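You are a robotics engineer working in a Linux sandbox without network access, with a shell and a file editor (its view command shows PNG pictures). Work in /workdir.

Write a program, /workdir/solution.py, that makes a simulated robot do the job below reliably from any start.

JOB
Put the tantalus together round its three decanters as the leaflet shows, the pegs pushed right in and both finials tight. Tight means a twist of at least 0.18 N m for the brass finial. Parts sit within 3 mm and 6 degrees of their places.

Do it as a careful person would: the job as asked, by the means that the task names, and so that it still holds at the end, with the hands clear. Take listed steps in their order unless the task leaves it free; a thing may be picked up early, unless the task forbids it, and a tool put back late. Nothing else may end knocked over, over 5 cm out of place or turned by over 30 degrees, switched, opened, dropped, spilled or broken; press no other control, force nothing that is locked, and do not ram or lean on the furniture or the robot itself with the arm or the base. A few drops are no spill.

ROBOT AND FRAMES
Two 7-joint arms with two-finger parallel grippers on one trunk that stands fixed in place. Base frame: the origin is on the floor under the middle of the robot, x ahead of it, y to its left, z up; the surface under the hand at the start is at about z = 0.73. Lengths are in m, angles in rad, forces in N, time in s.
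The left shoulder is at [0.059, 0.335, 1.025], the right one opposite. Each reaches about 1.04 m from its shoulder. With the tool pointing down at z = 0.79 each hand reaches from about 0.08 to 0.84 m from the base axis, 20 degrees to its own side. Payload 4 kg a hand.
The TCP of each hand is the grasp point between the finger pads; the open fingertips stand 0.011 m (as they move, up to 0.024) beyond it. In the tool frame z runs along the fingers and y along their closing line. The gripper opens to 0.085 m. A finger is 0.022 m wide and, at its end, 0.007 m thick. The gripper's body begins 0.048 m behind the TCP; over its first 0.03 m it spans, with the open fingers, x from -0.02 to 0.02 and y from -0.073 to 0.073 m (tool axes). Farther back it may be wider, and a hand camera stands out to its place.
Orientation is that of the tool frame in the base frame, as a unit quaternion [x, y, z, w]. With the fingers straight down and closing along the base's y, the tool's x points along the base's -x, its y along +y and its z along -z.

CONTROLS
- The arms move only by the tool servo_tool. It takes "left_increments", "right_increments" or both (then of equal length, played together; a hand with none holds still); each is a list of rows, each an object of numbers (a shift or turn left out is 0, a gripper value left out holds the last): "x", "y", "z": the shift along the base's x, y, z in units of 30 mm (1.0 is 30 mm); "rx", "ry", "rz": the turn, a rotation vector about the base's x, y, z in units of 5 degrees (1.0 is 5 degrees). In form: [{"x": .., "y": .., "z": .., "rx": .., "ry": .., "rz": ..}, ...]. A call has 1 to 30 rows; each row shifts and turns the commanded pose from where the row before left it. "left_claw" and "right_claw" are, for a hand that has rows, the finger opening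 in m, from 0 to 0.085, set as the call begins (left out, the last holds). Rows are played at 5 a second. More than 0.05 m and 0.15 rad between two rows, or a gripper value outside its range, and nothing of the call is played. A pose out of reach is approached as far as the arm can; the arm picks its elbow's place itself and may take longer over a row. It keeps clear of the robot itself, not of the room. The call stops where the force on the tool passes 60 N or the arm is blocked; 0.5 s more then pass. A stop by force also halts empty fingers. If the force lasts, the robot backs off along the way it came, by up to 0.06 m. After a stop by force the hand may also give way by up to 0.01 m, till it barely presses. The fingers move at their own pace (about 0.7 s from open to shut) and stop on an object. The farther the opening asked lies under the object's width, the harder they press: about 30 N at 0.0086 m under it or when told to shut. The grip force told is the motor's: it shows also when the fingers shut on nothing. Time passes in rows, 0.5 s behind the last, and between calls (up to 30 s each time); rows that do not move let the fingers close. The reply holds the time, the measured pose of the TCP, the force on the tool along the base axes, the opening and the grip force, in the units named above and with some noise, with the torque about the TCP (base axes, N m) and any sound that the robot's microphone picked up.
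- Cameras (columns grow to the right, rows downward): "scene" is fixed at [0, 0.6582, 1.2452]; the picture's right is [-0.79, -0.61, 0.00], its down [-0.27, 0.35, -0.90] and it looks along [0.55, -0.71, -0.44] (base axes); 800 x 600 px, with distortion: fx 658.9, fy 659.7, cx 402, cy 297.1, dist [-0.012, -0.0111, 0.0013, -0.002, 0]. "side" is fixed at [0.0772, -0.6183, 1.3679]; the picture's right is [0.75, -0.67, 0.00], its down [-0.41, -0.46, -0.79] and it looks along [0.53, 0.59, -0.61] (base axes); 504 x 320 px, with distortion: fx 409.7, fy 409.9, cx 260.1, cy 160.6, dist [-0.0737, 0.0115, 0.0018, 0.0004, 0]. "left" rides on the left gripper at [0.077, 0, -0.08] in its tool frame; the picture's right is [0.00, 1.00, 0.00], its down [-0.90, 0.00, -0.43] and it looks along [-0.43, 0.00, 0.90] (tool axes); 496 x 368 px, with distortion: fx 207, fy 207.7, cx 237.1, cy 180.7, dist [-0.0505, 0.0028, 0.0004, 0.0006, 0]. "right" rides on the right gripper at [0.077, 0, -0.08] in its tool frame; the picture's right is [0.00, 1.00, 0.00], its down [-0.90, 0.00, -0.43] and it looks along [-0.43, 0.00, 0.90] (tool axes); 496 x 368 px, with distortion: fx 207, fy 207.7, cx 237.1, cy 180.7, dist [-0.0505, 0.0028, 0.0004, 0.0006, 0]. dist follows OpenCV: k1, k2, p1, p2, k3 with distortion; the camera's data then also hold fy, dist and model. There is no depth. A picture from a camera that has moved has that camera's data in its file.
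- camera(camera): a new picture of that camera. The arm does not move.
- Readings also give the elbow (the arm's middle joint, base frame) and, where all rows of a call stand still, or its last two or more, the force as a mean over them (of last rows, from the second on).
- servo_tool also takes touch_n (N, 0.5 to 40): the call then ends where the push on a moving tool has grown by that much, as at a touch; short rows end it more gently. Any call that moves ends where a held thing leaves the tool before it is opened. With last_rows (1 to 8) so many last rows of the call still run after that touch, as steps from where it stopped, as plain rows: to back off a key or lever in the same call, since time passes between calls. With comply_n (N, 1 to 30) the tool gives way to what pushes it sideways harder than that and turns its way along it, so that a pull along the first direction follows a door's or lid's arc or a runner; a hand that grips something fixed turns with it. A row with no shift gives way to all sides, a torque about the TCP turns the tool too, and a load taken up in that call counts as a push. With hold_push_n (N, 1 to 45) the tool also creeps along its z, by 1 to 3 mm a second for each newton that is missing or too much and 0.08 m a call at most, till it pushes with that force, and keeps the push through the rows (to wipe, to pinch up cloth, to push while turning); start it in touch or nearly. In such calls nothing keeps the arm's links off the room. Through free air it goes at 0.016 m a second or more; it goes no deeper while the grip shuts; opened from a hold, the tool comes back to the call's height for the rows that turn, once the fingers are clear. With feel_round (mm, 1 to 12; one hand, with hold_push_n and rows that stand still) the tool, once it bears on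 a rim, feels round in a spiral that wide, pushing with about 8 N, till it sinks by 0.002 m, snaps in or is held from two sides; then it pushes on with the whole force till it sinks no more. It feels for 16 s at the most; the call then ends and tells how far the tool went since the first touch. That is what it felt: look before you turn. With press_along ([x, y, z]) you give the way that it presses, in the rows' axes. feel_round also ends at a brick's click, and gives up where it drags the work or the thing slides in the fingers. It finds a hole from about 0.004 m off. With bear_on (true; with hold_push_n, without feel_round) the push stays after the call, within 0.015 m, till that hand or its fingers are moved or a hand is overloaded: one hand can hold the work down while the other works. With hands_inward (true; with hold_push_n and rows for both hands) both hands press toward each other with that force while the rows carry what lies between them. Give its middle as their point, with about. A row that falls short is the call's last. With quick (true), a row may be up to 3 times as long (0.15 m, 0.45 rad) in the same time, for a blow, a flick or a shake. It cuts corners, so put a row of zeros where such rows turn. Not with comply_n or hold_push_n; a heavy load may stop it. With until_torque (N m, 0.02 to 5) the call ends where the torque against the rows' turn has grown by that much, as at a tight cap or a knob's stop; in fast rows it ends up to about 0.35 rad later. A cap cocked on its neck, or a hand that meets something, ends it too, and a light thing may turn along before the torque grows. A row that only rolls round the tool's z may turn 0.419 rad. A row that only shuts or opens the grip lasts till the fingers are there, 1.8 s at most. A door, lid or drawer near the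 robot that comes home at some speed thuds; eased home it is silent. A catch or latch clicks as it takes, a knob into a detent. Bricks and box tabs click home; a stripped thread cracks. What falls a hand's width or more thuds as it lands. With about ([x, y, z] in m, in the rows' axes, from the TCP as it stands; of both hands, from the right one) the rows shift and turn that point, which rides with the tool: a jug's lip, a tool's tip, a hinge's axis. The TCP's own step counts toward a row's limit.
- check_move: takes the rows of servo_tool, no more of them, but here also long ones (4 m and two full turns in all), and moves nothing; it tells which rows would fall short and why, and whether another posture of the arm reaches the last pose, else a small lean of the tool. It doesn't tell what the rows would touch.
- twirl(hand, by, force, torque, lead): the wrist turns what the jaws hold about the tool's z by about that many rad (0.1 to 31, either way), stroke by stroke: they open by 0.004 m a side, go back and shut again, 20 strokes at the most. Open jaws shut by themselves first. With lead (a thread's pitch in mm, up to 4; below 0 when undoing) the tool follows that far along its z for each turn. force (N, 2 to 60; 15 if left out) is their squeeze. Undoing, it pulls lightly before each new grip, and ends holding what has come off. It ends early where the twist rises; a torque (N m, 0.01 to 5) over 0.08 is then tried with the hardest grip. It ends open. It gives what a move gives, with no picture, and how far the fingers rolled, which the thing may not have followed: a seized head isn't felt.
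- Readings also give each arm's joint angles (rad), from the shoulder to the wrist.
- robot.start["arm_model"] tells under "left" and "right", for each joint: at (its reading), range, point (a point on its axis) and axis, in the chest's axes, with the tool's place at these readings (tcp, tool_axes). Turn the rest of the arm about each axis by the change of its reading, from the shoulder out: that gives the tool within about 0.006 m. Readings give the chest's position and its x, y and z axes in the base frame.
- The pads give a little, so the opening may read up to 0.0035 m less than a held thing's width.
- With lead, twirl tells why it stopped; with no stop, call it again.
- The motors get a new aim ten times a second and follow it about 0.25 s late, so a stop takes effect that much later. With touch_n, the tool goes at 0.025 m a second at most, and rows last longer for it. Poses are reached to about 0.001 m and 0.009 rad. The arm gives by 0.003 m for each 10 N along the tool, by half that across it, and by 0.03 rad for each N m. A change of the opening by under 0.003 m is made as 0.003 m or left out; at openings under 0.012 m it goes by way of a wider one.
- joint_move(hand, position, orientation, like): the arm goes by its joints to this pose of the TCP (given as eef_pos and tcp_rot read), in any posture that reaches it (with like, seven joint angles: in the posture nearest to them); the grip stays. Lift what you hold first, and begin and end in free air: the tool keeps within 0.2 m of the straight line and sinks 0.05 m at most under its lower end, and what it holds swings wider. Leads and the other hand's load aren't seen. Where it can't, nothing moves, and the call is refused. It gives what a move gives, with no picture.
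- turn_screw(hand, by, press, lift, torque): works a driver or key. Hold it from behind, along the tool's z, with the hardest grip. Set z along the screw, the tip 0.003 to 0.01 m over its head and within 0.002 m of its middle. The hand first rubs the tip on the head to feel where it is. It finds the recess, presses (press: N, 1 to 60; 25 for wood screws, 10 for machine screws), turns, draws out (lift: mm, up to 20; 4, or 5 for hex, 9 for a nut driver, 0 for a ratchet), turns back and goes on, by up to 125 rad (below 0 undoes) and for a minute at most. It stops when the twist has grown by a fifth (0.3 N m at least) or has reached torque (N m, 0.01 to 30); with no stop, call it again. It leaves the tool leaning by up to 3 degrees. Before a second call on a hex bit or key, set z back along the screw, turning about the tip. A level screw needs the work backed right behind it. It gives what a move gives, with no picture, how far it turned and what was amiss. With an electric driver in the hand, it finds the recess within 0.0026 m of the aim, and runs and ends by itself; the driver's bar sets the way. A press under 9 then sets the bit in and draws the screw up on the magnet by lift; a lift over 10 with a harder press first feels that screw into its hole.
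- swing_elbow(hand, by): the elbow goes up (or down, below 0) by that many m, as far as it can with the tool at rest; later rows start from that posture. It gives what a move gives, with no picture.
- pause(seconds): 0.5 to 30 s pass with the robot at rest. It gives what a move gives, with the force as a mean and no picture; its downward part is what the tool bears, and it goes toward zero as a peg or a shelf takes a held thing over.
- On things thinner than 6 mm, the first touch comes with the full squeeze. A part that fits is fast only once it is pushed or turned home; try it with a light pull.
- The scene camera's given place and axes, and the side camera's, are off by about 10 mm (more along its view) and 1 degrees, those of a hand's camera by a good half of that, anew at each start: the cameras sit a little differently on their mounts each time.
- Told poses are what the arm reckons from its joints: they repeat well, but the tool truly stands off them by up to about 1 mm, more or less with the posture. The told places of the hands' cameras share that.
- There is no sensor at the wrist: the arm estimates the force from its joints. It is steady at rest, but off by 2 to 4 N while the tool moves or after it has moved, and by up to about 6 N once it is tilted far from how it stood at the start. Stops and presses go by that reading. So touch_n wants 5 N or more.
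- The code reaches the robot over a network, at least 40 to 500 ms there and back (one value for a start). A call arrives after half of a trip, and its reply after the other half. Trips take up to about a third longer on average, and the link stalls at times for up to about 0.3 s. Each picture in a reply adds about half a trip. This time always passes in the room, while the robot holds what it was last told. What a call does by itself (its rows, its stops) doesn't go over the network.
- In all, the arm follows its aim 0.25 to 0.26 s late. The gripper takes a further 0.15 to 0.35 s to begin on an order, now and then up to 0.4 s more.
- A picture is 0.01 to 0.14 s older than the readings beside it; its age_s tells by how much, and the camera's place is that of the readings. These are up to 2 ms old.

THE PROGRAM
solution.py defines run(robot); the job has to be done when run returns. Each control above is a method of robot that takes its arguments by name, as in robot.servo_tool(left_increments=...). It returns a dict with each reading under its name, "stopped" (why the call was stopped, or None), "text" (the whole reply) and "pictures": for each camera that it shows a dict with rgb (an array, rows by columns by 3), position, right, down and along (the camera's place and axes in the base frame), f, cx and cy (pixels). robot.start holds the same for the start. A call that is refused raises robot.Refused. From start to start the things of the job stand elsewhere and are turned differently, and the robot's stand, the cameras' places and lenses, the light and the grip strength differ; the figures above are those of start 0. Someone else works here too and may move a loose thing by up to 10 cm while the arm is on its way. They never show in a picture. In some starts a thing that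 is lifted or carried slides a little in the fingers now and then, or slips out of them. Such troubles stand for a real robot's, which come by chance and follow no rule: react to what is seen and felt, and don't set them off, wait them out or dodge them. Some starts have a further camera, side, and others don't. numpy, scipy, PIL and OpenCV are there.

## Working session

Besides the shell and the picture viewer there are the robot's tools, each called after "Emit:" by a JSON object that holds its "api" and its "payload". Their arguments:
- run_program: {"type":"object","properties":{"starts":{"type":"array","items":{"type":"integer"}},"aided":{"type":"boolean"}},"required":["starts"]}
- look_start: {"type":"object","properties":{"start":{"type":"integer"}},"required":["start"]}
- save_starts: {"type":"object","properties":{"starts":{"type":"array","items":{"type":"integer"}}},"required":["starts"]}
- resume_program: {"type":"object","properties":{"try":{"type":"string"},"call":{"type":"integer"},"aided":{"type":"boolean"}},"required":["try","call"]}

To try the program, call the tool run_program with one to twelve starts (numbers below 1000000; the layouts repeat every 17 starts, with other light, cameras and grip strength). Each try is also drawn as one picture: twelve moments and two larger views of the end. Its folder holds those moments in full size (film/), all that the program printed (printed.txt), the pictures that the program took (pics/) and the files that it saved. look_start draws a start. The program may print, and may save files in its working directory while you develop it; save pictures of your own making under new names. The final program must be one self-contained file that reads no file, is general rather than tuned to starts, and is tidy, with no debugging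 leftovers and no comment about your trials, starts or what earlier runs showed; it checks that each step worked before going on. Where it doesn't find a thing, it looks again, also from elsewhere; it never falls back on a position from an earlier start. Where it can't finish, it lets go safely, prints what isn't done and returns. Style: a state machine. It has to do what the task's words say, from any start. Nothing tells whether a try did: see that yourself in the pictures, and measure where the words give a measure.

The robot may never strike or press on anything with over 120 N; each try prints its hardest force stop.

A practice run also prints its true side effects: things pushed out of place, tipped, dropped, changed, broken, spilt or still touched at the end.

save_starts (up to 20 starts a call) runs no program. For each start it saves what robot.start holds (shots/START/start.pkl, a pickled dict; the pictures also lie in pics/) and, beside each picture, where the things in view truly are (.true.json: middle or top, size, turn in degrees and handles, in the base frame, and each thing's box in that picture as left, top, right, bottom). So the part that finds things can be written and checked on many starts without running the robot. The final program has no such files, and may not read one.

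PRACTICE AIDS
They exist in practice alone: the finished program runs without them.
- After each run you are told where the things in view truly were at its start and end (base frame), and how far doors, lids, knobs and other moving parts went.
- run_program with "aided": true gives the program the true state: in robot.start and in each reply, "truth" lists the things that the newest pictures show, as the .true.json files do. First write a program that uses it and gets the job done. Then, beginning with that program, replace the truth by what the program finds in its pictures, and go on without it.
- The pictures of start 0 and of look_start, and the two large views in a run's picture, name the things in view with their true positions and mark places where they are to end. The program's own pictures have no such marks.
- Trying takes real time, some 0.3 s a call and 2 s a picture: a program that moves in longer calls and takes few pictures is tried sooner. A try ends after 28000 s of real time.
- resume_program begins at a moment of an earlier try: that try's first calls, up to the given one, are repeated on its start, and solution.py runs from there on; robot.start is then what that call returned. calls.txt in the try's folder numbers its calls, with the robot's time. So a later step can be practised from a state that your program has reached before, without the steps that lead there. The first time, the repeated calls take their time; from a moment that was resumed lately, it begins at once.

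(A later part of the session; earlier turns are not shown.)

```bash
cd /workdir && cat src/c_search.py src/d_paths.py
```

```text
# ---------------------------------------------------------------- finding the parts

CORNER, CELL, CELLS = np.array([0.1, -0.9, TABLE]), np.array([5, 5, 8]) * MM, (220, 300, 19)
FLOOR = (CORNER + CELL * grid(*map(np.arange, CELLS[:2]), [0])).reshape(*CELLS[:2], 3)


def to_cells(points):
    """The indices of the floor cells under points."""
    cells = np.round((points[..., :2] - CORNER[:2]) / CELL[:2]).astype(int)
    return tuple(np.moveaxis(cells.clip(0, np.array(CELLS[:2]) - 1), -1, 0))


def footprints(parts):
    """The mask of the floor cells that lie under parts."""
    mask = np.zeros(CELLS[:2], np.uint8)
    for part in parts:
        rows, columns = to_cells(apply(part.pose, part.shape.skin))
        cv2.fillConvexPoly(mask, cv2.convexHull(np.c_[columns, rows].astype(np.int32)), 1)
    return mask


def table_light(views):
    """The colour of the lit table top, which fills most of the space ahead of the robot."""
    points = grid(np.arange(0.5, 0.7, 0.01), np.arange(-0.5, 0.2, 0.01), [TABLE])
    found = []
    for view in views:
        pixels = view.project(points)
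        found.append(view.sample(view.light, pixels[None])[0][view.shows(points, pixels)])
    found = np.vstack(found)
    return np.median(found[found[:, 1] >= np.median(found[:, 1])], axis=0)


class Volume:
    """Cells over the table, each with how far the views agree that it shows each colour."""

    def __init__(self, views):
        self.cells = np.zeros((len(COLOURS), *CELLS), np.float16)
        for k in range(CELLS[2]):
            layer = FLOOR + Z * k * CELL[2]
            total = sum(view.sample(view.colours, view.project(layer), cv2.INTER_NEAREST)
                        / np.float32(255) for view in views)
            self.cells[..., k] = np.moveaxis(total[..., :-1] / (total[..., -1:] + 0.3), -1, 0)

    def bare_table(self):
        """The mask of the floor cells in which the table top itself was seen."""
        bare = (self.cells[COLOURS.index("table"), :, :, 0] > 0.6).astype(np.uint8)
        bare = cv2.morphologyEx(bare, cv2.MORPH_OPEN, np.ones((5, 5)))
        _, labels, stats, _ = cv2.connectedComponentsWithStats(cv2.dilate(bare, np.ones((9, 9))))
        if len(stats) < 2:
            raise Setback("the table is not in view")
        return bare * (labels == 1 + stats[1:, 4].argmax())

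    def take_out(self, part):
        """Empty the cells that a known part accounts for."""
        near = norm(FLOOR[..., :2] - part.centre[:2], axis=-1) < norm(part.shape.half) + 0.01
        points = FLOOR[near][:, None] + np.outer(np.arange(CELLS[2]) * CELL[2], Z)
        free = part.shape.distance(apply(inv(part.pose), points)) > 4 * MM
        self.cells[COLOURS.index(part.colour)][near] *= free

    def candidates(self, part, rest, places, count):
        """Poses, at some of the places, in which the part fills cells of its colour and no others."""
        cells = self.cells[COLOURS.index(part.colour)].astype(np.float32)
        strides = np.array(cells.strides) // cells.itemsize
        reach = np.ones([2 * int(part.shape.half.min() / CELL[0] + 1) + 1] * 2)
        low = cv2.dilate(cells[..., :7].max(-1), reach) > 0.2
        places = places[(cells[..., 12] > 0.15 if part.shape is LEAFLET else low)[to_cells(places)]]
        starts = np.round((places - CORNER) / CELL).astype(int) @ strides

        def scores(which, probes):
            filled, spilt = (cells.take(starts[which, None] + p, mode="clip") for p in probes)
            return filled.mean(1) - spilt.mean(1)

        points = [apply(rest, p) for p in part.shape.probes(part.colour)]
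        points = [p[(p[:, 2] > -3 * MM) & (p[:, 2] < 0.14)] for p in points]
        ways = int(np.clip(norm(points[0][:, :2], axis=1).max() / (2 * MM), 16, 90))
        found, chosen = [], []
        for heading in headings(part.shape, rest, ways):
            probes = [np.round(apply(heading, p) / CELL).astype(int) @ strides for p in points]
            best = np.argsort(-scores(slice(None), [p[::7] for p in probes]))[:150]
            found += [(score, places[k], heading @ rest) for score, k in zip(scores(best, probes), best)]
        for score, place, way in sorted(found, key=lambda entry: -entry[0])[:1500]:
            if score > 0.08 and len(chosen) < count and not any(
                    norm(p - place) < 0.02 and w[:, 2] @ way[:, 2] > 0 for p, w in chosen):
                chosen.append((place, way))
        return [shift(place) @ way for place, way in chosen]


def headings(shape, rest, count):
    """Turns about the vertical; a round part that stands on end needs but one."""
    count = 1 if shape.round and abs(rest[2, 2]) > 0.99 else count
    return turn(np.outer(np.arange(count) * 2 * np.pi / count, Z))


def agreement(part, pose, views, others):
    """How much of what the views show of a part, taken to be at a pose, has its colour."""
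    points = apply(pose, part.shape.probes(part.colour)[0])
    total = np.zeros(len(COLOURS) + 1)
    for view in views:
        pixels = view.project(points)
        seen = view.shows(points, pixels, others)
        total += view.sample(view.colours, pixels[None], cv2.INTER_NEAREST)[0][seen].sum(0) / 255
    return total[COLOURS.index(part.colour)] / (total[-1] + 2)


def lying(shape, pose):
    """A pose turned about the part's axis so that its y is level, where that changes nothing."""
    if not shape.round:
        return pose
    level = np.cross(Z, pose[:3, 2]) if abs(pose[2, 2]) < 0.99 else Y - pose[:3, 2] * pose[1, 2]
    result = pose.copy()
    result[:3, :2] = np.c_[np.cross(unit(level), pose[:3, 2]), unit(level)]
    return result


def at_rest(shape, pose):
    """The nearest pose in which the shape rests on the table."""
    pose = lying(shape, pose)
    rests = [rest @ spin for rest in shape.rests for spin in (UPRIGHT, turn(Z * np.pi))]
    rest = max(rests, key=lambda T: T[2, :3] @ pose[2, :3])
    level = pose[:3, :3] @ rest[:3, :3].T
    heading = np.arctan2(level[1, 0] - level[0, 1], level[0, 0] + level[1, 1])
    return shift([*apply(pose, shape.middle)[0, :2], TABLE]) @ turn(Z * heading) @ rest


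def resting(shape, pose):
    """Whether a pose is one in which the shape rests on the table."""
    return stride(between(shape.like(at_rest(shape, pose), pose), pose)) < MM


def stride(steps):
    """How far any point of a hand or a part moves, roughly, for shifts and turns."""
    return norm(steps[..., :3], axis=-1) + 0.15 * norm(steps[..., 3:], axis=-1)


ORDER = ("green", "red", "blue")
FLAT_TOPPED = (PLINTH, RACK, PEG_REST)
GROOVES = [turn(Z * way) @ shift(np.array([-47, y, 16.3]) * MM) @ turn(Y * np.pi / 2)
           for way in (0, np.pi) for y in (-28, 28)]
FOUND = 0.35


class World:
    """What is known of the table and of the things on it."""

    def __init__(self):
        self.plinth, self.bar = Part("plinth", PLINTH, "wood"), Part("bar", BAR, "wood")
        self.posts = [Part("post", POST, "wood") for _ in range(2)]
        self.pegs = [Part("peg", PEG, "brass") for _ in range(2)]
        self.finials = [Part("finial", FINIAL, "brass") for _ in range(2)]
        self.decanters = [Part(f"{colour} decanter", DECANTER, colour) for colour in ORDER]
        self.stoppers = [Part(f"{colour} stopper", STOPPER, colour) for colour in ORDER]
        self.peg_rest = Part("peg rest", PEG_REST, "seam")
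        self.fixtures = [Part("leaflet", LEAFLET, "paper"), Part("rack", RACK, "seam"), self.peg_rest]
        self.pieces = [self.bar, *self.posts, *self.decanters, *self.stoppers,
                       *self.pegs, *self.finials]
        self.parts = [self.plinth, *self.fixtures, *self.pieces]
        self.table = np.zeros(CELLS[:2], np.uint8)

    def around(self, *left_out):
        """The things whose place is known, but for some."""
        return [part for part in self.parts if part.sure and part not in left_out]

    def loose(self):
        return [part for part in self.pieces if part.sure and not part.slot]

    def clearance(self, parts):
        """For each floor cell, the distance to parts, to unknown things and to the table's rim."""
        free = np.pad(self.table & (1 - footprints(parts)), 1)
        return cv2.distanceTransform(free, cv2.DIST_L2, 5)[1:-1, 1:-1] * CELL[0]

    def ground(self):
        """The places where a thing could lie: those on the table, and those on other things."""
        column, row, columns, rows = cv2.boundingRect(cv2.dilate(self.table, np.ones((9, 9))))
        heights = np.full(CELLS[:2], -1.0)
        heights[row:row + rows, column:column + columns] = 0
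        for part in self.around():
            near = footprints([part]) > 0
            local = apply(inv(part.pose), FLOOR[near] + 5 * MM * Z)
            top = np.full(len(local), part.shape.high[2] if part.shape in FLAT_TOPPED else -1)
            for x, y, radius, floor in part.shape.holes if part is self.plinth else ():
                top[norm(local[:, :2] - (x, y), axis=1) < radius] = floor
            heights[near] = np.where(part.shape.distance(local) < 0, top, heights[near])
        places = FLOOR + heights[..., None] * Z
        return places[heights == 0], places[heights > 0]

    def put(self, part, pose):
        """Note a part's pose; what is fitted to the plinth goes with it."""
        for rider in self.pieces if part is self.plinth else ():
            if rider.slot:
                rider.pose = pose @ inv(part.pose) @ rider.pose
        part.pose, part.sure = pose, True

    def best_views(self, part, pose, views):
        """The five views that show a part at a pose best, of those that show a good deal of it."""
        points, others = apply(pose, part.shape.probes(part.colour)[0][::4]), self.around(part)
        shown = {view: view.shows(points, view.project(points), others).mean() for view in views}
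        return sorted((view for view in views if shown[view] > 0.15),
                      key=lambda view: -shown[view] / norm(view.pose[:3, 3] - points.mean(0)))[:5]

    def refit(self, part, pose, views, reach=8, firmness=LEVEL, mounts=()):
        """Fit a part from a pose on; gives the new pose and how well it matches, up to 1."""
        others = self.around(part)
        flat = firmness is LEVEL and resting(part.shape, pose)
        pose, share = fit_edges(views, part.shape, pose, firmness, others, reach, mounts)
        pose = at_rest(part.shape, pose) if flat else lying(part.shape, pose)
        return pose, share * np.sqrt(min(1, 1.5 * agreement(part, pose, views, others)))

    def follow_up(self, part, views, near=LEVEL, far=LEVEL):
        """Fit a part where it is thought to be or, if that matches clearly better, farther off."""
        close = self.refit(part, part.pose, views, 3, near)
        wide = self.refit(part, self.refit(part, part.pose, views, 16, far)[0], views, 3, far)
        pose, quality = wide if wide[1] > close[1] + 0.08 else close
        return part.shape.like(pose, part.pose), quality

    def reorient(self, part, views):
        """Try every way in which a part can lie where it was found, and keep the best match."""
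        height = max(0, apply(part.pose, part.shape.skin)[:, 2].min() - TABLE)
        place = shift([*part.centre[:2], TABLE + height * (height > 4 * MM)])
        fits = [self.refit(part, part.pose, views)]
        for rest in part.shape.rests if part.shape in (STOPPER, FINIAL) else ():
            fits += [self.refit(part, place @ heading @ rest, views) for heading in headings(part.shape, rest, 8)]
        pose = max(fits, key=lambda fit: fit[1])[0]
        level = self.refit(part, pose, views, 4)
        propped = self.refit(part, self.refit(part, pose, views, 6, PROPPED)[0], views, 4, PROPPED)
        part.pose, quality = propped if propped[1] > level[1] + 0.1 else level
        part.sure = quality > FOUND

    def guesses(self, part, volume):
        """Poses that a part may be in, with their odds, the likeliest kinds first."""
        if part.shape is PEG and self.peg_rest.sure:
            yield from ((1.2, self.peg_rest.pose @ groove) for groove in GROOVES)
        on_table, raised = self.ground()
        usual, *unusual = part.shape.rests
        kinds = [(1, usual, on_table, 5), *((0.75, rest, on_table, 3) for rest in unusual)]
        if part in self.pieces:
            kinds += [(0.65, rest, raised, 2) for rest in part.shape.rests]
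        for odds, rest, places, count in kinds:
            yield from ((odds, pose) for pose in volume.candidates(part, rest, places, count))

    def search(self, wanted, views, volume):
        """Look for parts all over the table; those that are found become sure."""
        for part in self.around():
            volume.take_out(part)
        for part in wanted:
            best_merit = 0
            for odds, pose in self.guesses(part, volume):
                if best_merit > 0.8 * odds and odds < 1:
                    break
                near = self.best_views(part, pose, views)
                pose, quality = self.refit(part, self.refit(part, pose, near)[0], near, 4)
                if quality > FOUND and odds * quality > best_merit and self.has_room(part, pose):
                    best_merit, best = odds * quality, pose
            if best_merit:
                self.put(part, part.shape.like(best, turn(Z * -np.pi / 2)) if part is self.plinth else best)
                volume.take_out(part)

    def has_room(self, part, pose):
        """Whether a part could be at a pose without lying within another."""
        points = apply(pose, part.shape.probes(part.colour)[0])
        return all((other.shape.distance(apply(inv(other.pose), points)) < -MM).mean() < 0.15
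                   for other in self.around(part, self.peg_rest))


# ---------------------------------------------------------------- reach and paths

SHOULDER, UPPER_ARM, FOREARM, WRIST = np.array([0.06, 0.335, 1.025]), 0.4208, 0.3143, 0.3095
BERTH = 20 * MM


def posture(hand, tools):
    """For tool poses: the wrist's distance and bearing from the shoulder, its bend and twist."""
    span = tools[..., :3, 3] - WRIST * tools[..., :3, 2] - SHOULDER * (1, OUTWARD[hand], 1)
    length, along = norm(span, axis=-1, keepdims=True), unit(span)
    up = Z + 0.2 * OUTWARD[hand] * Y
    up = unit(up - along * (along @ up)[..., None])
    cos = np.clip((FOREARM ** 2 + length ** 2 - UPPER_ARM ** 2) / (2 * FOREARM * length), -1, 1)
    forearm = along * cos - up * np.sqrt(1 - cos ** 2)
    x, y, z = np.einsum("...ij,...i->j...", tools[..., :3, :3], forearm)
    return (length[..., 0], np.arctan2(span[..., 1], span[..., 0]),
            np.arccos(z.clip(-1, 1)), np.arctan2(-y, -x) % (2 * np.pi))


def to_poses(states):
    """Tool poses for states: a place, a lean about two axes and a heading."""
    lean = states[..., 3:] * (1, 1, 0)
    return shift(states[..., :3]) @ turn(states[..., 5:] * Z) @ turn(lean) @ DOWN


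def wound(angle, near):
    """An angle with the whole turns added that bring it nearest to another."""
    return angle + 2 * np.pi * np.round((near - angle) / (2 * np.pi))


def to_states(hand, tools, twist=None):
    """The states of tool poses, with the heading wound as the wrist is, or would be."""
    up = -tools[..., :3, 2]
    lean = unit(np.cross(Z, up)) * np.arccos(up[..., 2:].clip(-1, 1))
    level = turn(-lean) @ tools @ DOWN
    _, bearing, _, likely = posture(hand, tools)
    heading = wound(np.arctan2(level[..., 1, 0], level[..., 0, 0]),
                    bearing + (likely if twist is None else twist))
    lean = np.einsum("...ij,...i->...j", level[..., :3, :3], lean)
    return np.concatenate([tools[..., :3, 3], lean[..., :2], heading[..., None]], -1)


def leeway(hand, states):
    """How well the arm reaches states: 1 is with ease, below 0 not at all."""
    length, bearing, bend, twist = posture(hand, to_poses(states))
    twist = wound(twist, states[..., 5] - bearing)
    return np.minimum(1, np.min([(0.728 - length) / 0.06, (length - 0.248) / 0.07,
                                 (1.98 - bend) / 0.2, (bend - 0.25) / 0.45,
                                 (168 * DEG - abs(twist - np.pi)) / (20 * DEG)], axis=0))


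def headroom(spheres, tools):
    """For each tool pose, how far the spheres that it carries stay over the table."""
    return (tools[..., 2, :3] @ spheres[:, :3].T - spheres[:, 3]).min(-1) + tools[..., 2, 3] - TABLE


def gaps(spheres, tools, obstacles):
    """For each tool pose the least gap, up to BERTH, between its spheres and the obstacles."""
    centres = apply(tools, spheres[:, :3]).reshape(-1, 3)
    radii = np.tile(spheres[:, 3], len(centres) // len(spheres))
    least = np.full(len(centres), BERTH)
    lows, highs = centres.T - radii - BERTH, centres.T + radii + BERTH
    for part in obstacles:
        skin = apply(part.pose, part.shape.skin)
        near = np.flatnonzero((lows[1] < skin[:, 1].max()) & (highs[1] > skin[:, 1].min())
                              & (lows[0] < skin[:, 0].max()) & (highs[0] > skin[:, 0].min())
                              & (lows[2] < skin[:, 2].max()))
        if len(near):
            gap = part.shape.distance(apply(inv(part.pose), centres[near])) - radii[near]
            least[near] = np.minimum(least[near], gap)
    return least.reshape(*tools.shape[:-2], len(spheres)).min(-1)


def effort(hand, tools, ways, spheres, obstacles, least_gap=2.5 * MM):
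    """The cost of tool poses from which the tool is also to go by each of some shifts.

    It grows where the arm is stretched or the room is tight, and is endless where it can't be done.
    """
    ways = [np.broadcast_to(way, tools.shape[:-2] + (3,)) for way in ways]
    states = to_states(hand, tools)
    ease = np.min([leeway(hand, states + np.concatenate([way, 0 * way], -1))
                   for way in (0 * ways[0], *ways)], axis=0)
    gap = np.where((ease > 0) & (headroom(spheres, tools) > 1.5 * MM), BERTH, -1)
    for way in (0 * ways[0], *ways, *(way / 2 for way in ways)):
        fine = gap > least_gap
        if fine.any():
            gap[fine] = np.minimum(gap[fine], gaps(spheres, shift(way[fine]) @ tools[fine], obstacles))
    return np.where(gap > least_gap, 1.5 * (1 - ease) ** 2 + 2 * (1 - gap / BERTH) ** 4, np.inf)


def waypoints(hand, start, goal):
    """States that a path between two states may go by."""
    places = [grid((0.3, 0.42, 0.54), np.arange(-0.45, 0.46, 0.15), (0.9, 1.0, 1.1))]
    for end in (start, goal, (start + goal) / 2):
        inward = unit((SHOULDER * (1, OUTWARD[hand], 1) - end[:3]) * (1, 1, 0))
        offsets = grid((0, 0.08, 0.18), (0, 0.03, 0.07, 0.12, 0.18, 0.25))
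        places.append(end[:3] + offsets @ [inward, Z])
        places.append(end[:3] - np.outer((0.04, 0.1), to_poses(end)[:3, 2]))
    turns = [start[3:], goal[3:], start[3:] * Z, goal[3:] * Z, (start[3:] + goal[3:]) / 2]
    turns = np.array(turns)[np.unique(np.round(np.array(turns) * 8), axis=0, return_index=True)[1]]
    return np.array([np.r_[place, way] for place in np.vstack(places) for way in turns])


def find_path(hand, start, goal, spheres, obstacles):
    """The states at the corners of a quick, clear path between two states, or None.

    The path gives things a wide berth, except in the lanes that lead from and to its ends.
    """
    ends = np.array([start, goal])
    least_leeway = min(leeway(hand, start) - 0.02, 0)

    def room(states):
        tools = to_poses(states)
        return np.minimum(gaps(spheres, tools, obstacles), headroom(spheres, tools))

    end_gaps = room(ends) - 1.5 * MM

    def allowed(states):
        away = stride(states[:, None] - ends)
        lane = np.maximum(end_gaps, BERTH / 2) + 0.2 * (away - 0.15).clip(0)
        wanted = np.minimum(end_gaps + 0.2 * away, lane).min(1).clip(max=BERTH)
        fine = leeway(hand, states) >= least_leeway
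        if fine.any():
            fine[fine] = room(states[fine]) >= wanted[fine]
        return fine

    def joined(a, b):
        states = np.linspace(a, b, int(stride(b - a) / (12 * MM)) + 3)
        return allowed(states[2::5]).all() and allowed(states).all()

    if joined(*ends):
        return ends
    if not allowed(ends[1:]).all():
        return None
    nodes = waypoints(hand, *ends)
    nodes = np.vstack([ends, nodes[allowed(nodes)]])
    steps = nodes[:, None] - nodes
    costs = np.hypot(norm(steps[..., :3], axis=-1), 0.25 * norm(steps[..., 3:], axis=-1)) + 0.1
    np.fill_diagonal(costs, 0)
    spent, came_from = {0: 0.0}, {}
    offers = np.full(costs.shape, np.inf)
    offers[0, 2:] = costs[0, 2:] + 1.3 * costs[2:, 1]
    for _ in range(800):
        i, j = np.unravel_index(offers.argmin(), offers.shape)
        if np.isinf(offers[i, j]):
            break
        offers[i, j] = np.inf
        if joined(nodes[i], nodes[j]):
            spent[j], came_from[j] = spent[i] + costs[i, j], i
            offers[j] = spent[j] + costs[j] + 1.3 * costs[:, 1]
            offers[:, list(spent)] = np.inf
            if j == 1:
                path = [1]
                while path[0]:
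                    path.insert(0, came_from[path[0]])
                return nodes[path]
    return None
```

```bash
cd /workdir && cat src/e_plans.py src/f_robot.py
```

```text
# ---------------------------------------------------------------- grips and plans

HOVER, LIFT, SLACK = 55 * MM, 30 * MM * Z, 18 * MM

Hold = namedtuple("Hold", "pose width cost")
Goal = namedtuple("Goal", "pose way hands")
Leg = namedtuple("Leg", "hand hold width take leave stop")


def holds(shape, height, width, tilts, backs, rolls=(0,), spin=0, cost=0):
    """Tool poses in a part's frame for gripping it at a height on its axis (mm, degrees).

    The tool is tilted about the closing line, rolled across it, and kept back from the axis.
    The first of each list is the best.
    """
    found = []
    for tilt, back, roll in itertools.product({*tilts, *np.negative(tilts)}, backs,
                                              {*rolls, *np.negative(rolls)}):
        pose = (turn(Z * spin * DEG) @ shift(Z * height * MM) @ turn(X * roll * DEG)
                @ turn(Y * tilt * DEG) @ DOWN @ shift(-Z * back * MM))
        if gaps(hand_spheres(width * MM + SLACK), pose, [Part("held", shape, pose=UPRIGHT)]) > 2 * MM:
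            awkward = abs(abs(tilt) - tilts[0]) / 70 + abs(back - backs[0]) / 10 + abs(roll) / 60
            found.append(Hold(pose, width * MM, cost + awkward))
    return found


HOLDS = {
    POST: (holds(POST, 106, 26, (65, 57, 48, 75, 90, 105), (10,), spin=90)
           + holds(POST, 106, 46, (65, 57, 75, 90), (10, 18), cost=0.5)),
    PEG: (holds(PEG, 0, 15, (110,), (15,))
          + holds(PEG, 4, 15, (90, 100), (18, 19.5), cost=0.6)),
    DECANTER: (holds(DECANTER, 123, 29, range(0, 76, 15), (14,))
               + holds(DECANTER, 55, 58, (60, 75, 90), (5,), cost=1.5)),
    STOPPER: (holds(STOPPER, 38, 29, range(0, 91, 15), (10, 14, 17))
              + holds(STOPPER, 5, 16, (115, 100, 130), (16,), cost=1.5)),
    BAR: holds(BAR, 49.7, 12, (0, 20), (10, 19), (0, 15, 28, 40, 55, 75, 95)),
    FINIAL: holds(FINIAL, 11.3, 26, range(0, 76, 15), (15.7, 18, 20)),
}


def rate(shape, options, pose, way, obstacles):
    """The cost, by hand, hold and spin, of taking or leaving a part that comes or goes by a way."""
    costs = np.empty((len(HANDS), len(options), len(shape.spins)))
    tools = pose @ shape.spins @ np.array([hold.pose for hold in options])[:, None]
    widths = np.array([hold.width for hold in options])
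    for (k, hand), width in itertools.product(enumerate(HANDS), set(widths)):
        alike = tools[widths == width]
        costs[k, widths == width] = effort(hand, alike, (way, -HOVER * alike[..., :3, 2]),
                                           hand_spheres(width + SLACK), obstacles)
    return costs


def stops(world, part, keep_free):
    """Free places to put a part down at: for each its pose, its cost and the number of its rest."""
    clearance = world.clearance(world.around() + keep_free)
    spots = FLOOR[::3, ::3][clearance[::3, ::3] > 25 * MM]
    found = []
    for number, rest in enumerate(part.shape.rests[:3] if len(spots) else ()):
        for heading in headings(part.shape, rest, 8 if number else 12):
            skin = apply(heading @ rest, part.shape.skin[::2])
            room = clearance[to_cells(spots[:, None] + skin)].min(1)
            for handy in grid((0.4, 0.55)[:1 + (part.shape.round and not number)], (0.3, 0, -0.3), [TABLE]):
                costs = norm(spots - handy, axis=1) + 3 * (1 - room.clip(max=0.06) / 0.06) ** 2
                k = costs.argmin()
                if room[k] > 15 * MM:
                    found.append((shift(spots[k]) @ heading @ rest, costs[k] + 0.5 * number, number))
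    return found


def plan(world, part, goal, obstacles, keep_free, tool_states):
    """Yield first legs, the best first, of ways to bring a part to a goal.

    Without a goal any free place will do. The way may lead by stops on the table, where the
    part is turned over, gripped anew or left for the other hand. A hold costs more each time
    that it has been tried on the part, so that the plans don't go round in circles.
    """
    shape, options = part.shape, HOLDS[part.shape]
    own = np.array([[hold.cost + 0.4 * part.tried[hand, h] for h, hold in enumerate(options)] for hand in HANDS])
    first = rate(shape, options, part.pose, LIFT, obstacles) + own[..., None]
    poses, rates, to_go = [], [], []
    if goal:
        poses, rates, to_go = [goal.pose], [rate(shape, options, goal.pose, goal.way, obstacles)], [0]
        rates[0][[hand not in goal.hands for hand in HANDS]] = np.inf
        if shape is FINIAL:
            rates[0][:, [hold.pose[2, 2] > -0.999 for hold in options]] = np.inf
    if np.isinf(first).all() or (goal and np.isinf(rates[0]).all()):
        return
    for by_stops in (False, True) if goal else (True,):
        if by_stops:
            for pose, cost, number in stops(world, part, [] if goal else keep_free):
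                poses.append(pose)
                rates.append(rate(shape, options, shift(2 * MM * Z) @ pose, LIFT, obstacles) + cost / 2)
                to_go.append(np.inf if goal or number else cost / 2)
        if not poses:
            return
        best = np.array(rates).min(-1)
        links = 1 + (best[:, None] + best + own).min((-1, -2))
        for _ in range(3):
            to_go = list(np.minimum(to_go, (links + to_go).min(1)))
        totals = first.min(-1) + best + np.reshape(to_go, (-1, 1, 1))
        legs = []
        for stop, k, h in zip(*np.unravel_index(np.argsort(totals, None)[:12], totals.shape)):
            takes, leaves = (pose @ shape.spins @ options[h].pose for pose in (part.pose, poses[stop]))
            a, b = to_states(HANDS[k], takes), to_states(HANDS[k], leaves)
            costs = (to_go[stop] + first[k, h][:, None] + rates[stop][k, h]
                     + 0.3 * stride(a - tool_states[k])[:, None] + 0.6 * stride(a[:, None] - b))
            for _ in range(3):
                i, j = np.unravel_index(costs.argmin(), costs.shape)
                if costs[i, j] < (20 if by_stops else 3):
                    legs.append((costs[i, j], Leg(HANDS[k], h, options[h].width, takes[i], leaves[j],
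                                                  None if goal and not stop else poses[stop])))
                near = 2 if shape.round else 0
                costs[max(i - near, 0):i + near + 1] = costs[:, max(j - near, 0):j + near + 1] = np.inf
        yield from (leg for _, leg in sorted(legs, key=lambda entry: entry[0]))


# ---------------------------------------------------------------- the leaflet

class Slot:
    """A place on the plinth for one of some parts, and the slots of what bears it.

    The part goes in along its axis by depth, and waits before that by lead farther out. A light
    touch leaves it short of home by short. All three count along the part's z.
    """

    def __init__(self, parts, pose, depth, lead, short=0.0, hosts=()):
        self.parts, self.pose, self.hosts = parts, pose, hosts
        self.depth, self.lead, self.short = depth, lead, short
        self.done = False

    @property
    def part(self):
        return next((part for part in self.parts if part.slot is self), None)

    def place(self, plinth_pose):
        """The pose of a part that is home, given where the parts that bear it stand."""
        pose = plinth_pose @ self.pose
        if self.hosts:
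            spots = np.array([apply(host.part.pose, Z * (self.pose[2, 3] + self.depth - host.pose[2, 3]))[0]
                              for host in self.hosts])
            pose[:2, 3] = spots.mean(0)[:2]
            if len(spots) == 2:
                across = spots[1] - spots[0]
                pose[:3, :3] = turn(Z * np.arctan2(across[1], across[0]))[:3, :3]
        return pose

    def way_out(self, pose):
        """The shift from a part's pose at home to where it waits before going in."""
        return pose[..., :3, 2] * (self.depth + self.lead)


def leaflet(world):
    """The steps of the leaflet, each with the slots that it fills, from left to right."""
    ends, foot = (-POST_SPAN, POST_SPAN), PLINTH_TOP - TENON
    stud = STUD_TOP - POST_TOP
    posts = [Slot(world.posts, shift((x, 0, foot)), TENON, 12 * MM) for x in ends]
    pegs = [Slot(world.pegs, shift((x, -PLINTH_FRONT - PEG_HEAD, PEG_HEIGHT)) @ turn(-X * np.pi / 2),
                 PEG_HEAD - PEG_LENGTH, -8 * MM, short=-18 * MM) for x in ends]
    decanters = [Slot([part], shift((k * POCKET_PITCH, 0, POCKET_FLOOR)), PLINTH_TOP - POCKET_FLOOR, 12 * MM)
                 for part, k in zip(world.decanters, (-1, 0, 1))]
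    stoppers = [Slot([part], host.pose @ shift(Z * (NECK_TOP - PLUG)), PLUG, 18 * MM, 13 * MM, [host])
                for part, host in zip(world.stoppers, decanters)]
    bar = [Slot([world.bar], shift(Z * (foot + POST_TOP)), stud, 12 * MM, hosts=posts)]
    finials = [Slot(world.finials, host.pose @ shift(Z * (POST_TOP + BAR_THICK)), stud - BAR_THICK,
                    30 * MM, 6.5 * MM, [host]) for host in posts]
    return dict(posts=posts, pegs=pegs, decanters=decanters, stoppers=stoppers, bar=bar, finials=finials)


SHUT, ROUND_A_PEG = hand_spheres(0), np.vstack([hand_spheres(0), hand_spheres(15 * MM + SLACK)])
PUSHER = (turn(X * np.pi / 2) @ shift((0, -18.7 * MM, 17.3 * MM))
          @ turn(Z * np.pi / 2) @ turn(Y * -20 * DEG) @ DOWN)
WEB_GRIPS = np.array([shift((x, 0, 46.5 * MM)) @ turn(Z * way) @ DOWN
                      for x in (-POCKET_PITCH / 2, POCKET_PITCH / 2) for way in (np.pi / 2, -np.pi / 2)])
WEB, WORK_ROOM = 11.5 * MM, Shape(blocks=[((0, 0, 50), (380, 420, 100))])


def backstop_poses():
    """Poses of a shut hand that touches the plinth from behind, beside a post at x = 0."""
    plinth, post = Part("plinth", PLINTH, pose=UPRIGHT), Part("post", POST, pose=shift(Z * 7 * MM))
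    back, aside, heading, half = grid((0, 5), (-35, -30, -25, 25, 30, 35), (83, 90, 97), (0, 180)).T * DEG
    tools = (turn(np.outer(back, -X)) @ turn(np.outer(aside, Y))
             @ turn(np.outer(heading + half, Z)) @ DOWN)
    tools[:, :3, 3] = (0, PLINTH_FRONT + 20 * MM, 18 * MM) - 21 * MM * tools[:, :3, 2]
    tools[:, 1, 3] -= gaps(SHUT[SHUT[:, 2] > 5 * MM], tools, [plinth])
    return tools[(gaps(SHUT, tools, [plinth]) > -0.3 * MM) & (gaps(SHUT, tools, [post]) > 8 * MM)]


BACKSTOPS = backstop_poses()


def lane_costs(slot, plinth_poses, obstacles):
    """For each hand, the cost of pushing a peg all the way into its slot."""
    poses = plinth_poses @ slot.pose
    return np.array([effort(hand, poses @ PUSHER, [slot.way_out(poses)], ROUND_A_PEG, obstacles, 4 * MM)
                     for hand in HANDS])


def teams(slot, plinth_pose, obstacles):
    """Ways to push a peg, the best first: the cost, the pushing hand and the other's pose."""
    lanes = lane_costs(slot, plinth_pose[None], obstacles)[:, 0]
    tools = plinth_pose @ shift(X * slot.pose[0, 3]) @ BACKSTOPS
    back = plinth_pose[:3, 1] * 10 * MM
    found = []
    for pusher, backer, lane in zip(HANDS, HANDS[::-1], lanes):
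        costs = lane + effort(backer, tools, [back, back - HOVER * tools[:, :3, 2]], SHUT, obstacles)
        found += [(cost, pusher, tool) for cost, tool in zip(costs, tools) if np.isfinite(cost)]
    return sorted(found, key=lambda entry: entry[0])


def work_pose(world, steps):
    """A pose of the plinth, near its present one, where the hands get at peg holes and studs."""
    moves = grid(np.arange(-0.09, 0.091, 0.01), np.arange(-0.12, 0.121, 0.006), np.arange(-12, 13, 4) * DEG)
    poses = turn(np.outer(moves[:, 2], Z)) @ world.plinth.pose
    poses[:, :3, 3] = world.plinth.pose[:3, 3] + moves * (1, 1, 0)
    far = norm(moves[:, :2], axis=1)
    costs = 10 * far + 60 * (far - 0.04).clip(0) + 2 * abs(moves[:, 2]) + 0.5 * (stride(moves) > MM)
    fixtures = [part for part in world.fixtures if part.sure]
    costs[gaps(PLINTH.spheres(), poses, fixtures) < 12 * MM] = np.inf
    costs[world.clearance([])[to_cells(apply(poses, PLINTH.skin))].min(1) == 0] += 3
    for peg, finial in zip(steps["pegs"], steps["finials"]):
        costs += lane_costs(peg, poses, fixtures).min(0) if not peg.done else 0
        tools = poses @ finial.pose @ shift(Z * 33 * MM) @ turn(np.outer((0, np.pi), Z))[:, None] @ DOWN
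        costs += np.min([effort(hand, tools, [HOVER * Z], SHUT, []) for hand in HANDS], axis=(0, 1))
    best, least = None, np.inf
    for k in np.argsort(costs)[:300]:
        if costs[k] >= least:
            break
        cost = costs[k]
        for peg in steps["pegs"]:
            team = teams(peg, poses[k], fixtures)[:1]
            cost += 0 if peg.done else team[0][0] - lane_costs(peg, poses[[k]], fixtures).min() if team else np.inf
        if cost < least:
            best, least = poses[k], cost
    if best is None:
        raise Setback("there is no place for the plinth where the hands get at it")
    return best


# ---------------------------------------------------------------- the robot

ROW_UNITS = np.repeat((30 * MM, 5 * DEG), 3)
OPEN, GIVE_ALONG = 85 * MM, 0.25 * MM


def to_rows(poses):
    steps = (between(a, b) / ROW_UNITS for a, b in zip(poses, poses[1:]))
    return [dict(zip(("x", "y", "z", "rx", "ry", "rz"), map(float, step))) for step in steps]


def straight(start, goal, count):
    """Evenly spaced poses along the straight way to a goal."""
    motion = between(start, goal)
    return [moved(start, motion * (k + 1) / count) for k in range(count)]


def backed(tool, by=HOVER):
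    """A tool pose drawn back along the fingers."""
    return tool @ shift(-Z * by)


class Arm:
    """One arm: its last readings, its camera and the part that it holds.

    grip is the tool's pose in the frame of the load. While the hand is in among things,
    way_back holds the free pose that it came from.
    """

    def __init__(self, hand, start):
        self.hand = hand
        self.load = self.grip = self.way_back = None
        self.read(start)
        self.mount = np.eye(4)
        self.camera_in_tool = inv(self.pose) @ camera_pose(start["pictures"][hand])

    def read(self, reply):
        self.pose = shift(reply[self.hand + "_eef_pos"])
        self.pose[:3, :3] = Rotation.from_quat(reply[self.hand + "_tcp_rot"]).as_matrix()
        self.twist = np.pi - OUTWARD[self.hand] * reply[self.hand + "_joint angles"][6]
        self.width = reply[self.hand + "_width"]
        self.force = np.array(reply.get(self.hand + "_mean force", reply[self.hand + "_force"]))
        if self.load:
            self.load.pose = self.pose @ inv(self.grip)

    @property
    def state(self):
        return to_states(self.hand, self.pose, self.twist)

    def spheres(self, opening=None):
        """What moves with the tool: the hand, also at a new opening, and its load."""
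        spheres = [hand_spheres(width) for width in (self.width, opening) if width is not None]
        if self.load:
            spheres.append(self.load.shape.spheres(self.grip))
        return np.vstack(spheres)


class Rig:
    """Both arms, moved along lists of tool poses."""

    def __init__(self, robot):
        self.robot = robot
        self.arms = {hand: Arm(hand, robot.start) for hand in HANDS}

    def other(self, arm):
        return self.arms[HANDS[1 - HANDS.index(arm.hand)]]

    def call(self, control, **arguments):
        """Use a control and take its readings in; gives the reply."""
        try:
            reply = getattr(self.robot, control)(**arguments)
        except self.robot.Refused as refusal:
            raise Setback(f"{control} was refused: {refusal}") from refusal
        for arm in self.arms.values():
            arm.read(reply)
        for arm in self.arms.values():
            if arm.load and ("left the tool" in (reply["stopped"] or "") or arm.width < 4 * MM):
                lost, arm.load = arm.load, None
                lost.sure = False
                raise Setback(f"the {lost.name} slipped out of the fingers")
        return reply

    def play(self, paths, claw=None, still=2, **options):
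        """Move arms through equally long lists of poses; tells whether a touch ended the move."""
        rows = {arm: to_rows([arm.pose, *poses]) + [{"x": 0.0}] * still for arm, poses in paths.items()}
        for first in range(0, max(map(len, rows.values())), 30):
            for arm in rows:
                options[arm.hand + "_increments"] = rows[arm][first:first + 30]
                if claw is not None:
                    options[arm.hand + "_claw"] = float(np.clip(claw, 0, OPEN))
            stopped = self.call("servo_tool", **options)["stopped"]
            if stopped and "as much as was asked" in stopped:
                return True
            if stopped:
                raise Setback(stopped)
        return False

    def slide(self, arm, goal, step=15 * MM, **options):
        """Go straight to a tool pose; tells whether a touch ended the move."""
        motion = between(arm.pose, goal)
        count = int(max(norm(motion[:3]) / step, norm(motion[3:]) / min(0.12, 6 * step))) + 1
        return self.play({arm: straight(arm.pose, goal, count)}, **options)

    def settle(self, arm, goal):
        """Go to a near tool pose in free air, correcting for what the joints fall short by."""
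        for _ in range(4):
            if stride(between(arm.pose, goal) * (1, 1, 1, 0.4, 0.4, 0.4)) < 0.6 * MM:
                break
            self.slide(arm, goal)

    def creep(self, arm, goal, what):
        """Go straight and slowly to a tool pose where nothing should be met."""
        if self.slide(arm, goal, 5 * MM, touch_n=10):
            raise Setback(f"the {arm.hand} hand met something on its way to the {what}")

    def lower(self, arm, goal):
        """Go down toward a tool pose, and a little beyond, until the load bears; then ease off."""
        free = arm.force[2]
        if not self.slide(arm, goal, 4 * MM, touch_n=7):
            self.slide(arm, shift(-6 * MM * Z) @ goal, 2 * MM, touch_n=7)
        self.play({arm: []}, still=3)
        if arm.force[2] - free > 5:
            self.slide(arm, shift(Z * GIVE_ALONG * (arm.force[2] - free - 3)) @ arm.pose)

    def push(self, arm, ahead, distance, limit, stay=None):
        """Push step by step, by a distance or up to a force, and ease off again.

        The hand that is to stay backs the work and keeps its place. Gives how far the push
        went, and whether the force ended it.
        """
        starts = {each: each.pose for each in (arm, stay) if each}
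        free, step = arm.force, (6 if stay else 2.5) * MM

        def gone():
            moves = [between(start, each.pose)[:3] @ ahead for each, start in starts.items()]
            return moves[0] - sum(moves[1:])

        def force():
            return (free - arm.force) @ ahead

        def advance(by):
            goals = {**starts, arm: shift(ahead * (gone() + by)) @ starts[arm]}
            self.play({each: straight(each.pose, goal, 3) for each, goal in goals.items()}, still=3)

        for _ in range(45):
            if gone() > distance - MM or force() > limit:
                break
            advance(min(step, distance - gone() + 1.5 * MM))
        result = gone(), force() > limit
        for _ in range(15):
            if force() > 4:
                advance(-step * min(1, force() / 8))
        return result

    def set_claw(self, arm, opening):
        self.play({arm: []}, claw=opening, still=5)

    def can_follow(self, arm, path):
        """Whether the robot itself finds that the arm gets along a path of states."""
        lengths = stride(np.diff(path, axis=0)) + 1e-6
        counts = 1 + ((30 - len(lengths)) * lengths / lengths.sum()).astype(int)
        states = [np.linspace(a, b, n + 1)[1:] for a, b, n in zip(path, path[1:], counts)]
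        rows = to_rows([arm.pose, *to_poses(np.vstack(states))])
        try:
            reply = self.robot.check_move(**{arm.hand + "_increments": rows})
        except self.robot.Refused:
            return False
        return not any("would fall short" in key for key in reply)

    def follow(self, arm, path, claw=None):
        """Travel along a path of states, easing into each corner."""
        step = (30 if arm.load else 42) * MM
        poses = []
        for a, b in zip(path, path[1:]):
            count = int(max(norm(b[:3] - a[:3]) / step, norm(b[3:] - a[3:]) / 0.135)) + 1
            shares = np.r_[0.5:count, count, count] / count
            poses += list(to_poses(a + np.outer(shares, b - a)))
        self.play({arm: poses}, claw=claw, still=1)
        if stride(between(arm.pose, poses[-1])) > 6 * MM:
            self.slide(arm, poses[-1])
        if stride(between(arm.pose, poses[-1])) > 6 * MM:
            raise Setback(f"the {arm.hand} arm fell short of its goal")

    def look(self, arm):
        picture = self.robot.camera(camera=arm.hand)["pictures"][arm.hand]
        arm.pose = camera_pose(picture) @ inv(arm.camera_in_tool)
        if arm.load:
            arm.load.pose = arm.pose @ inv(arm.grip)
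        return View(picture, arm.mount, arm.pose, arm.width)
```

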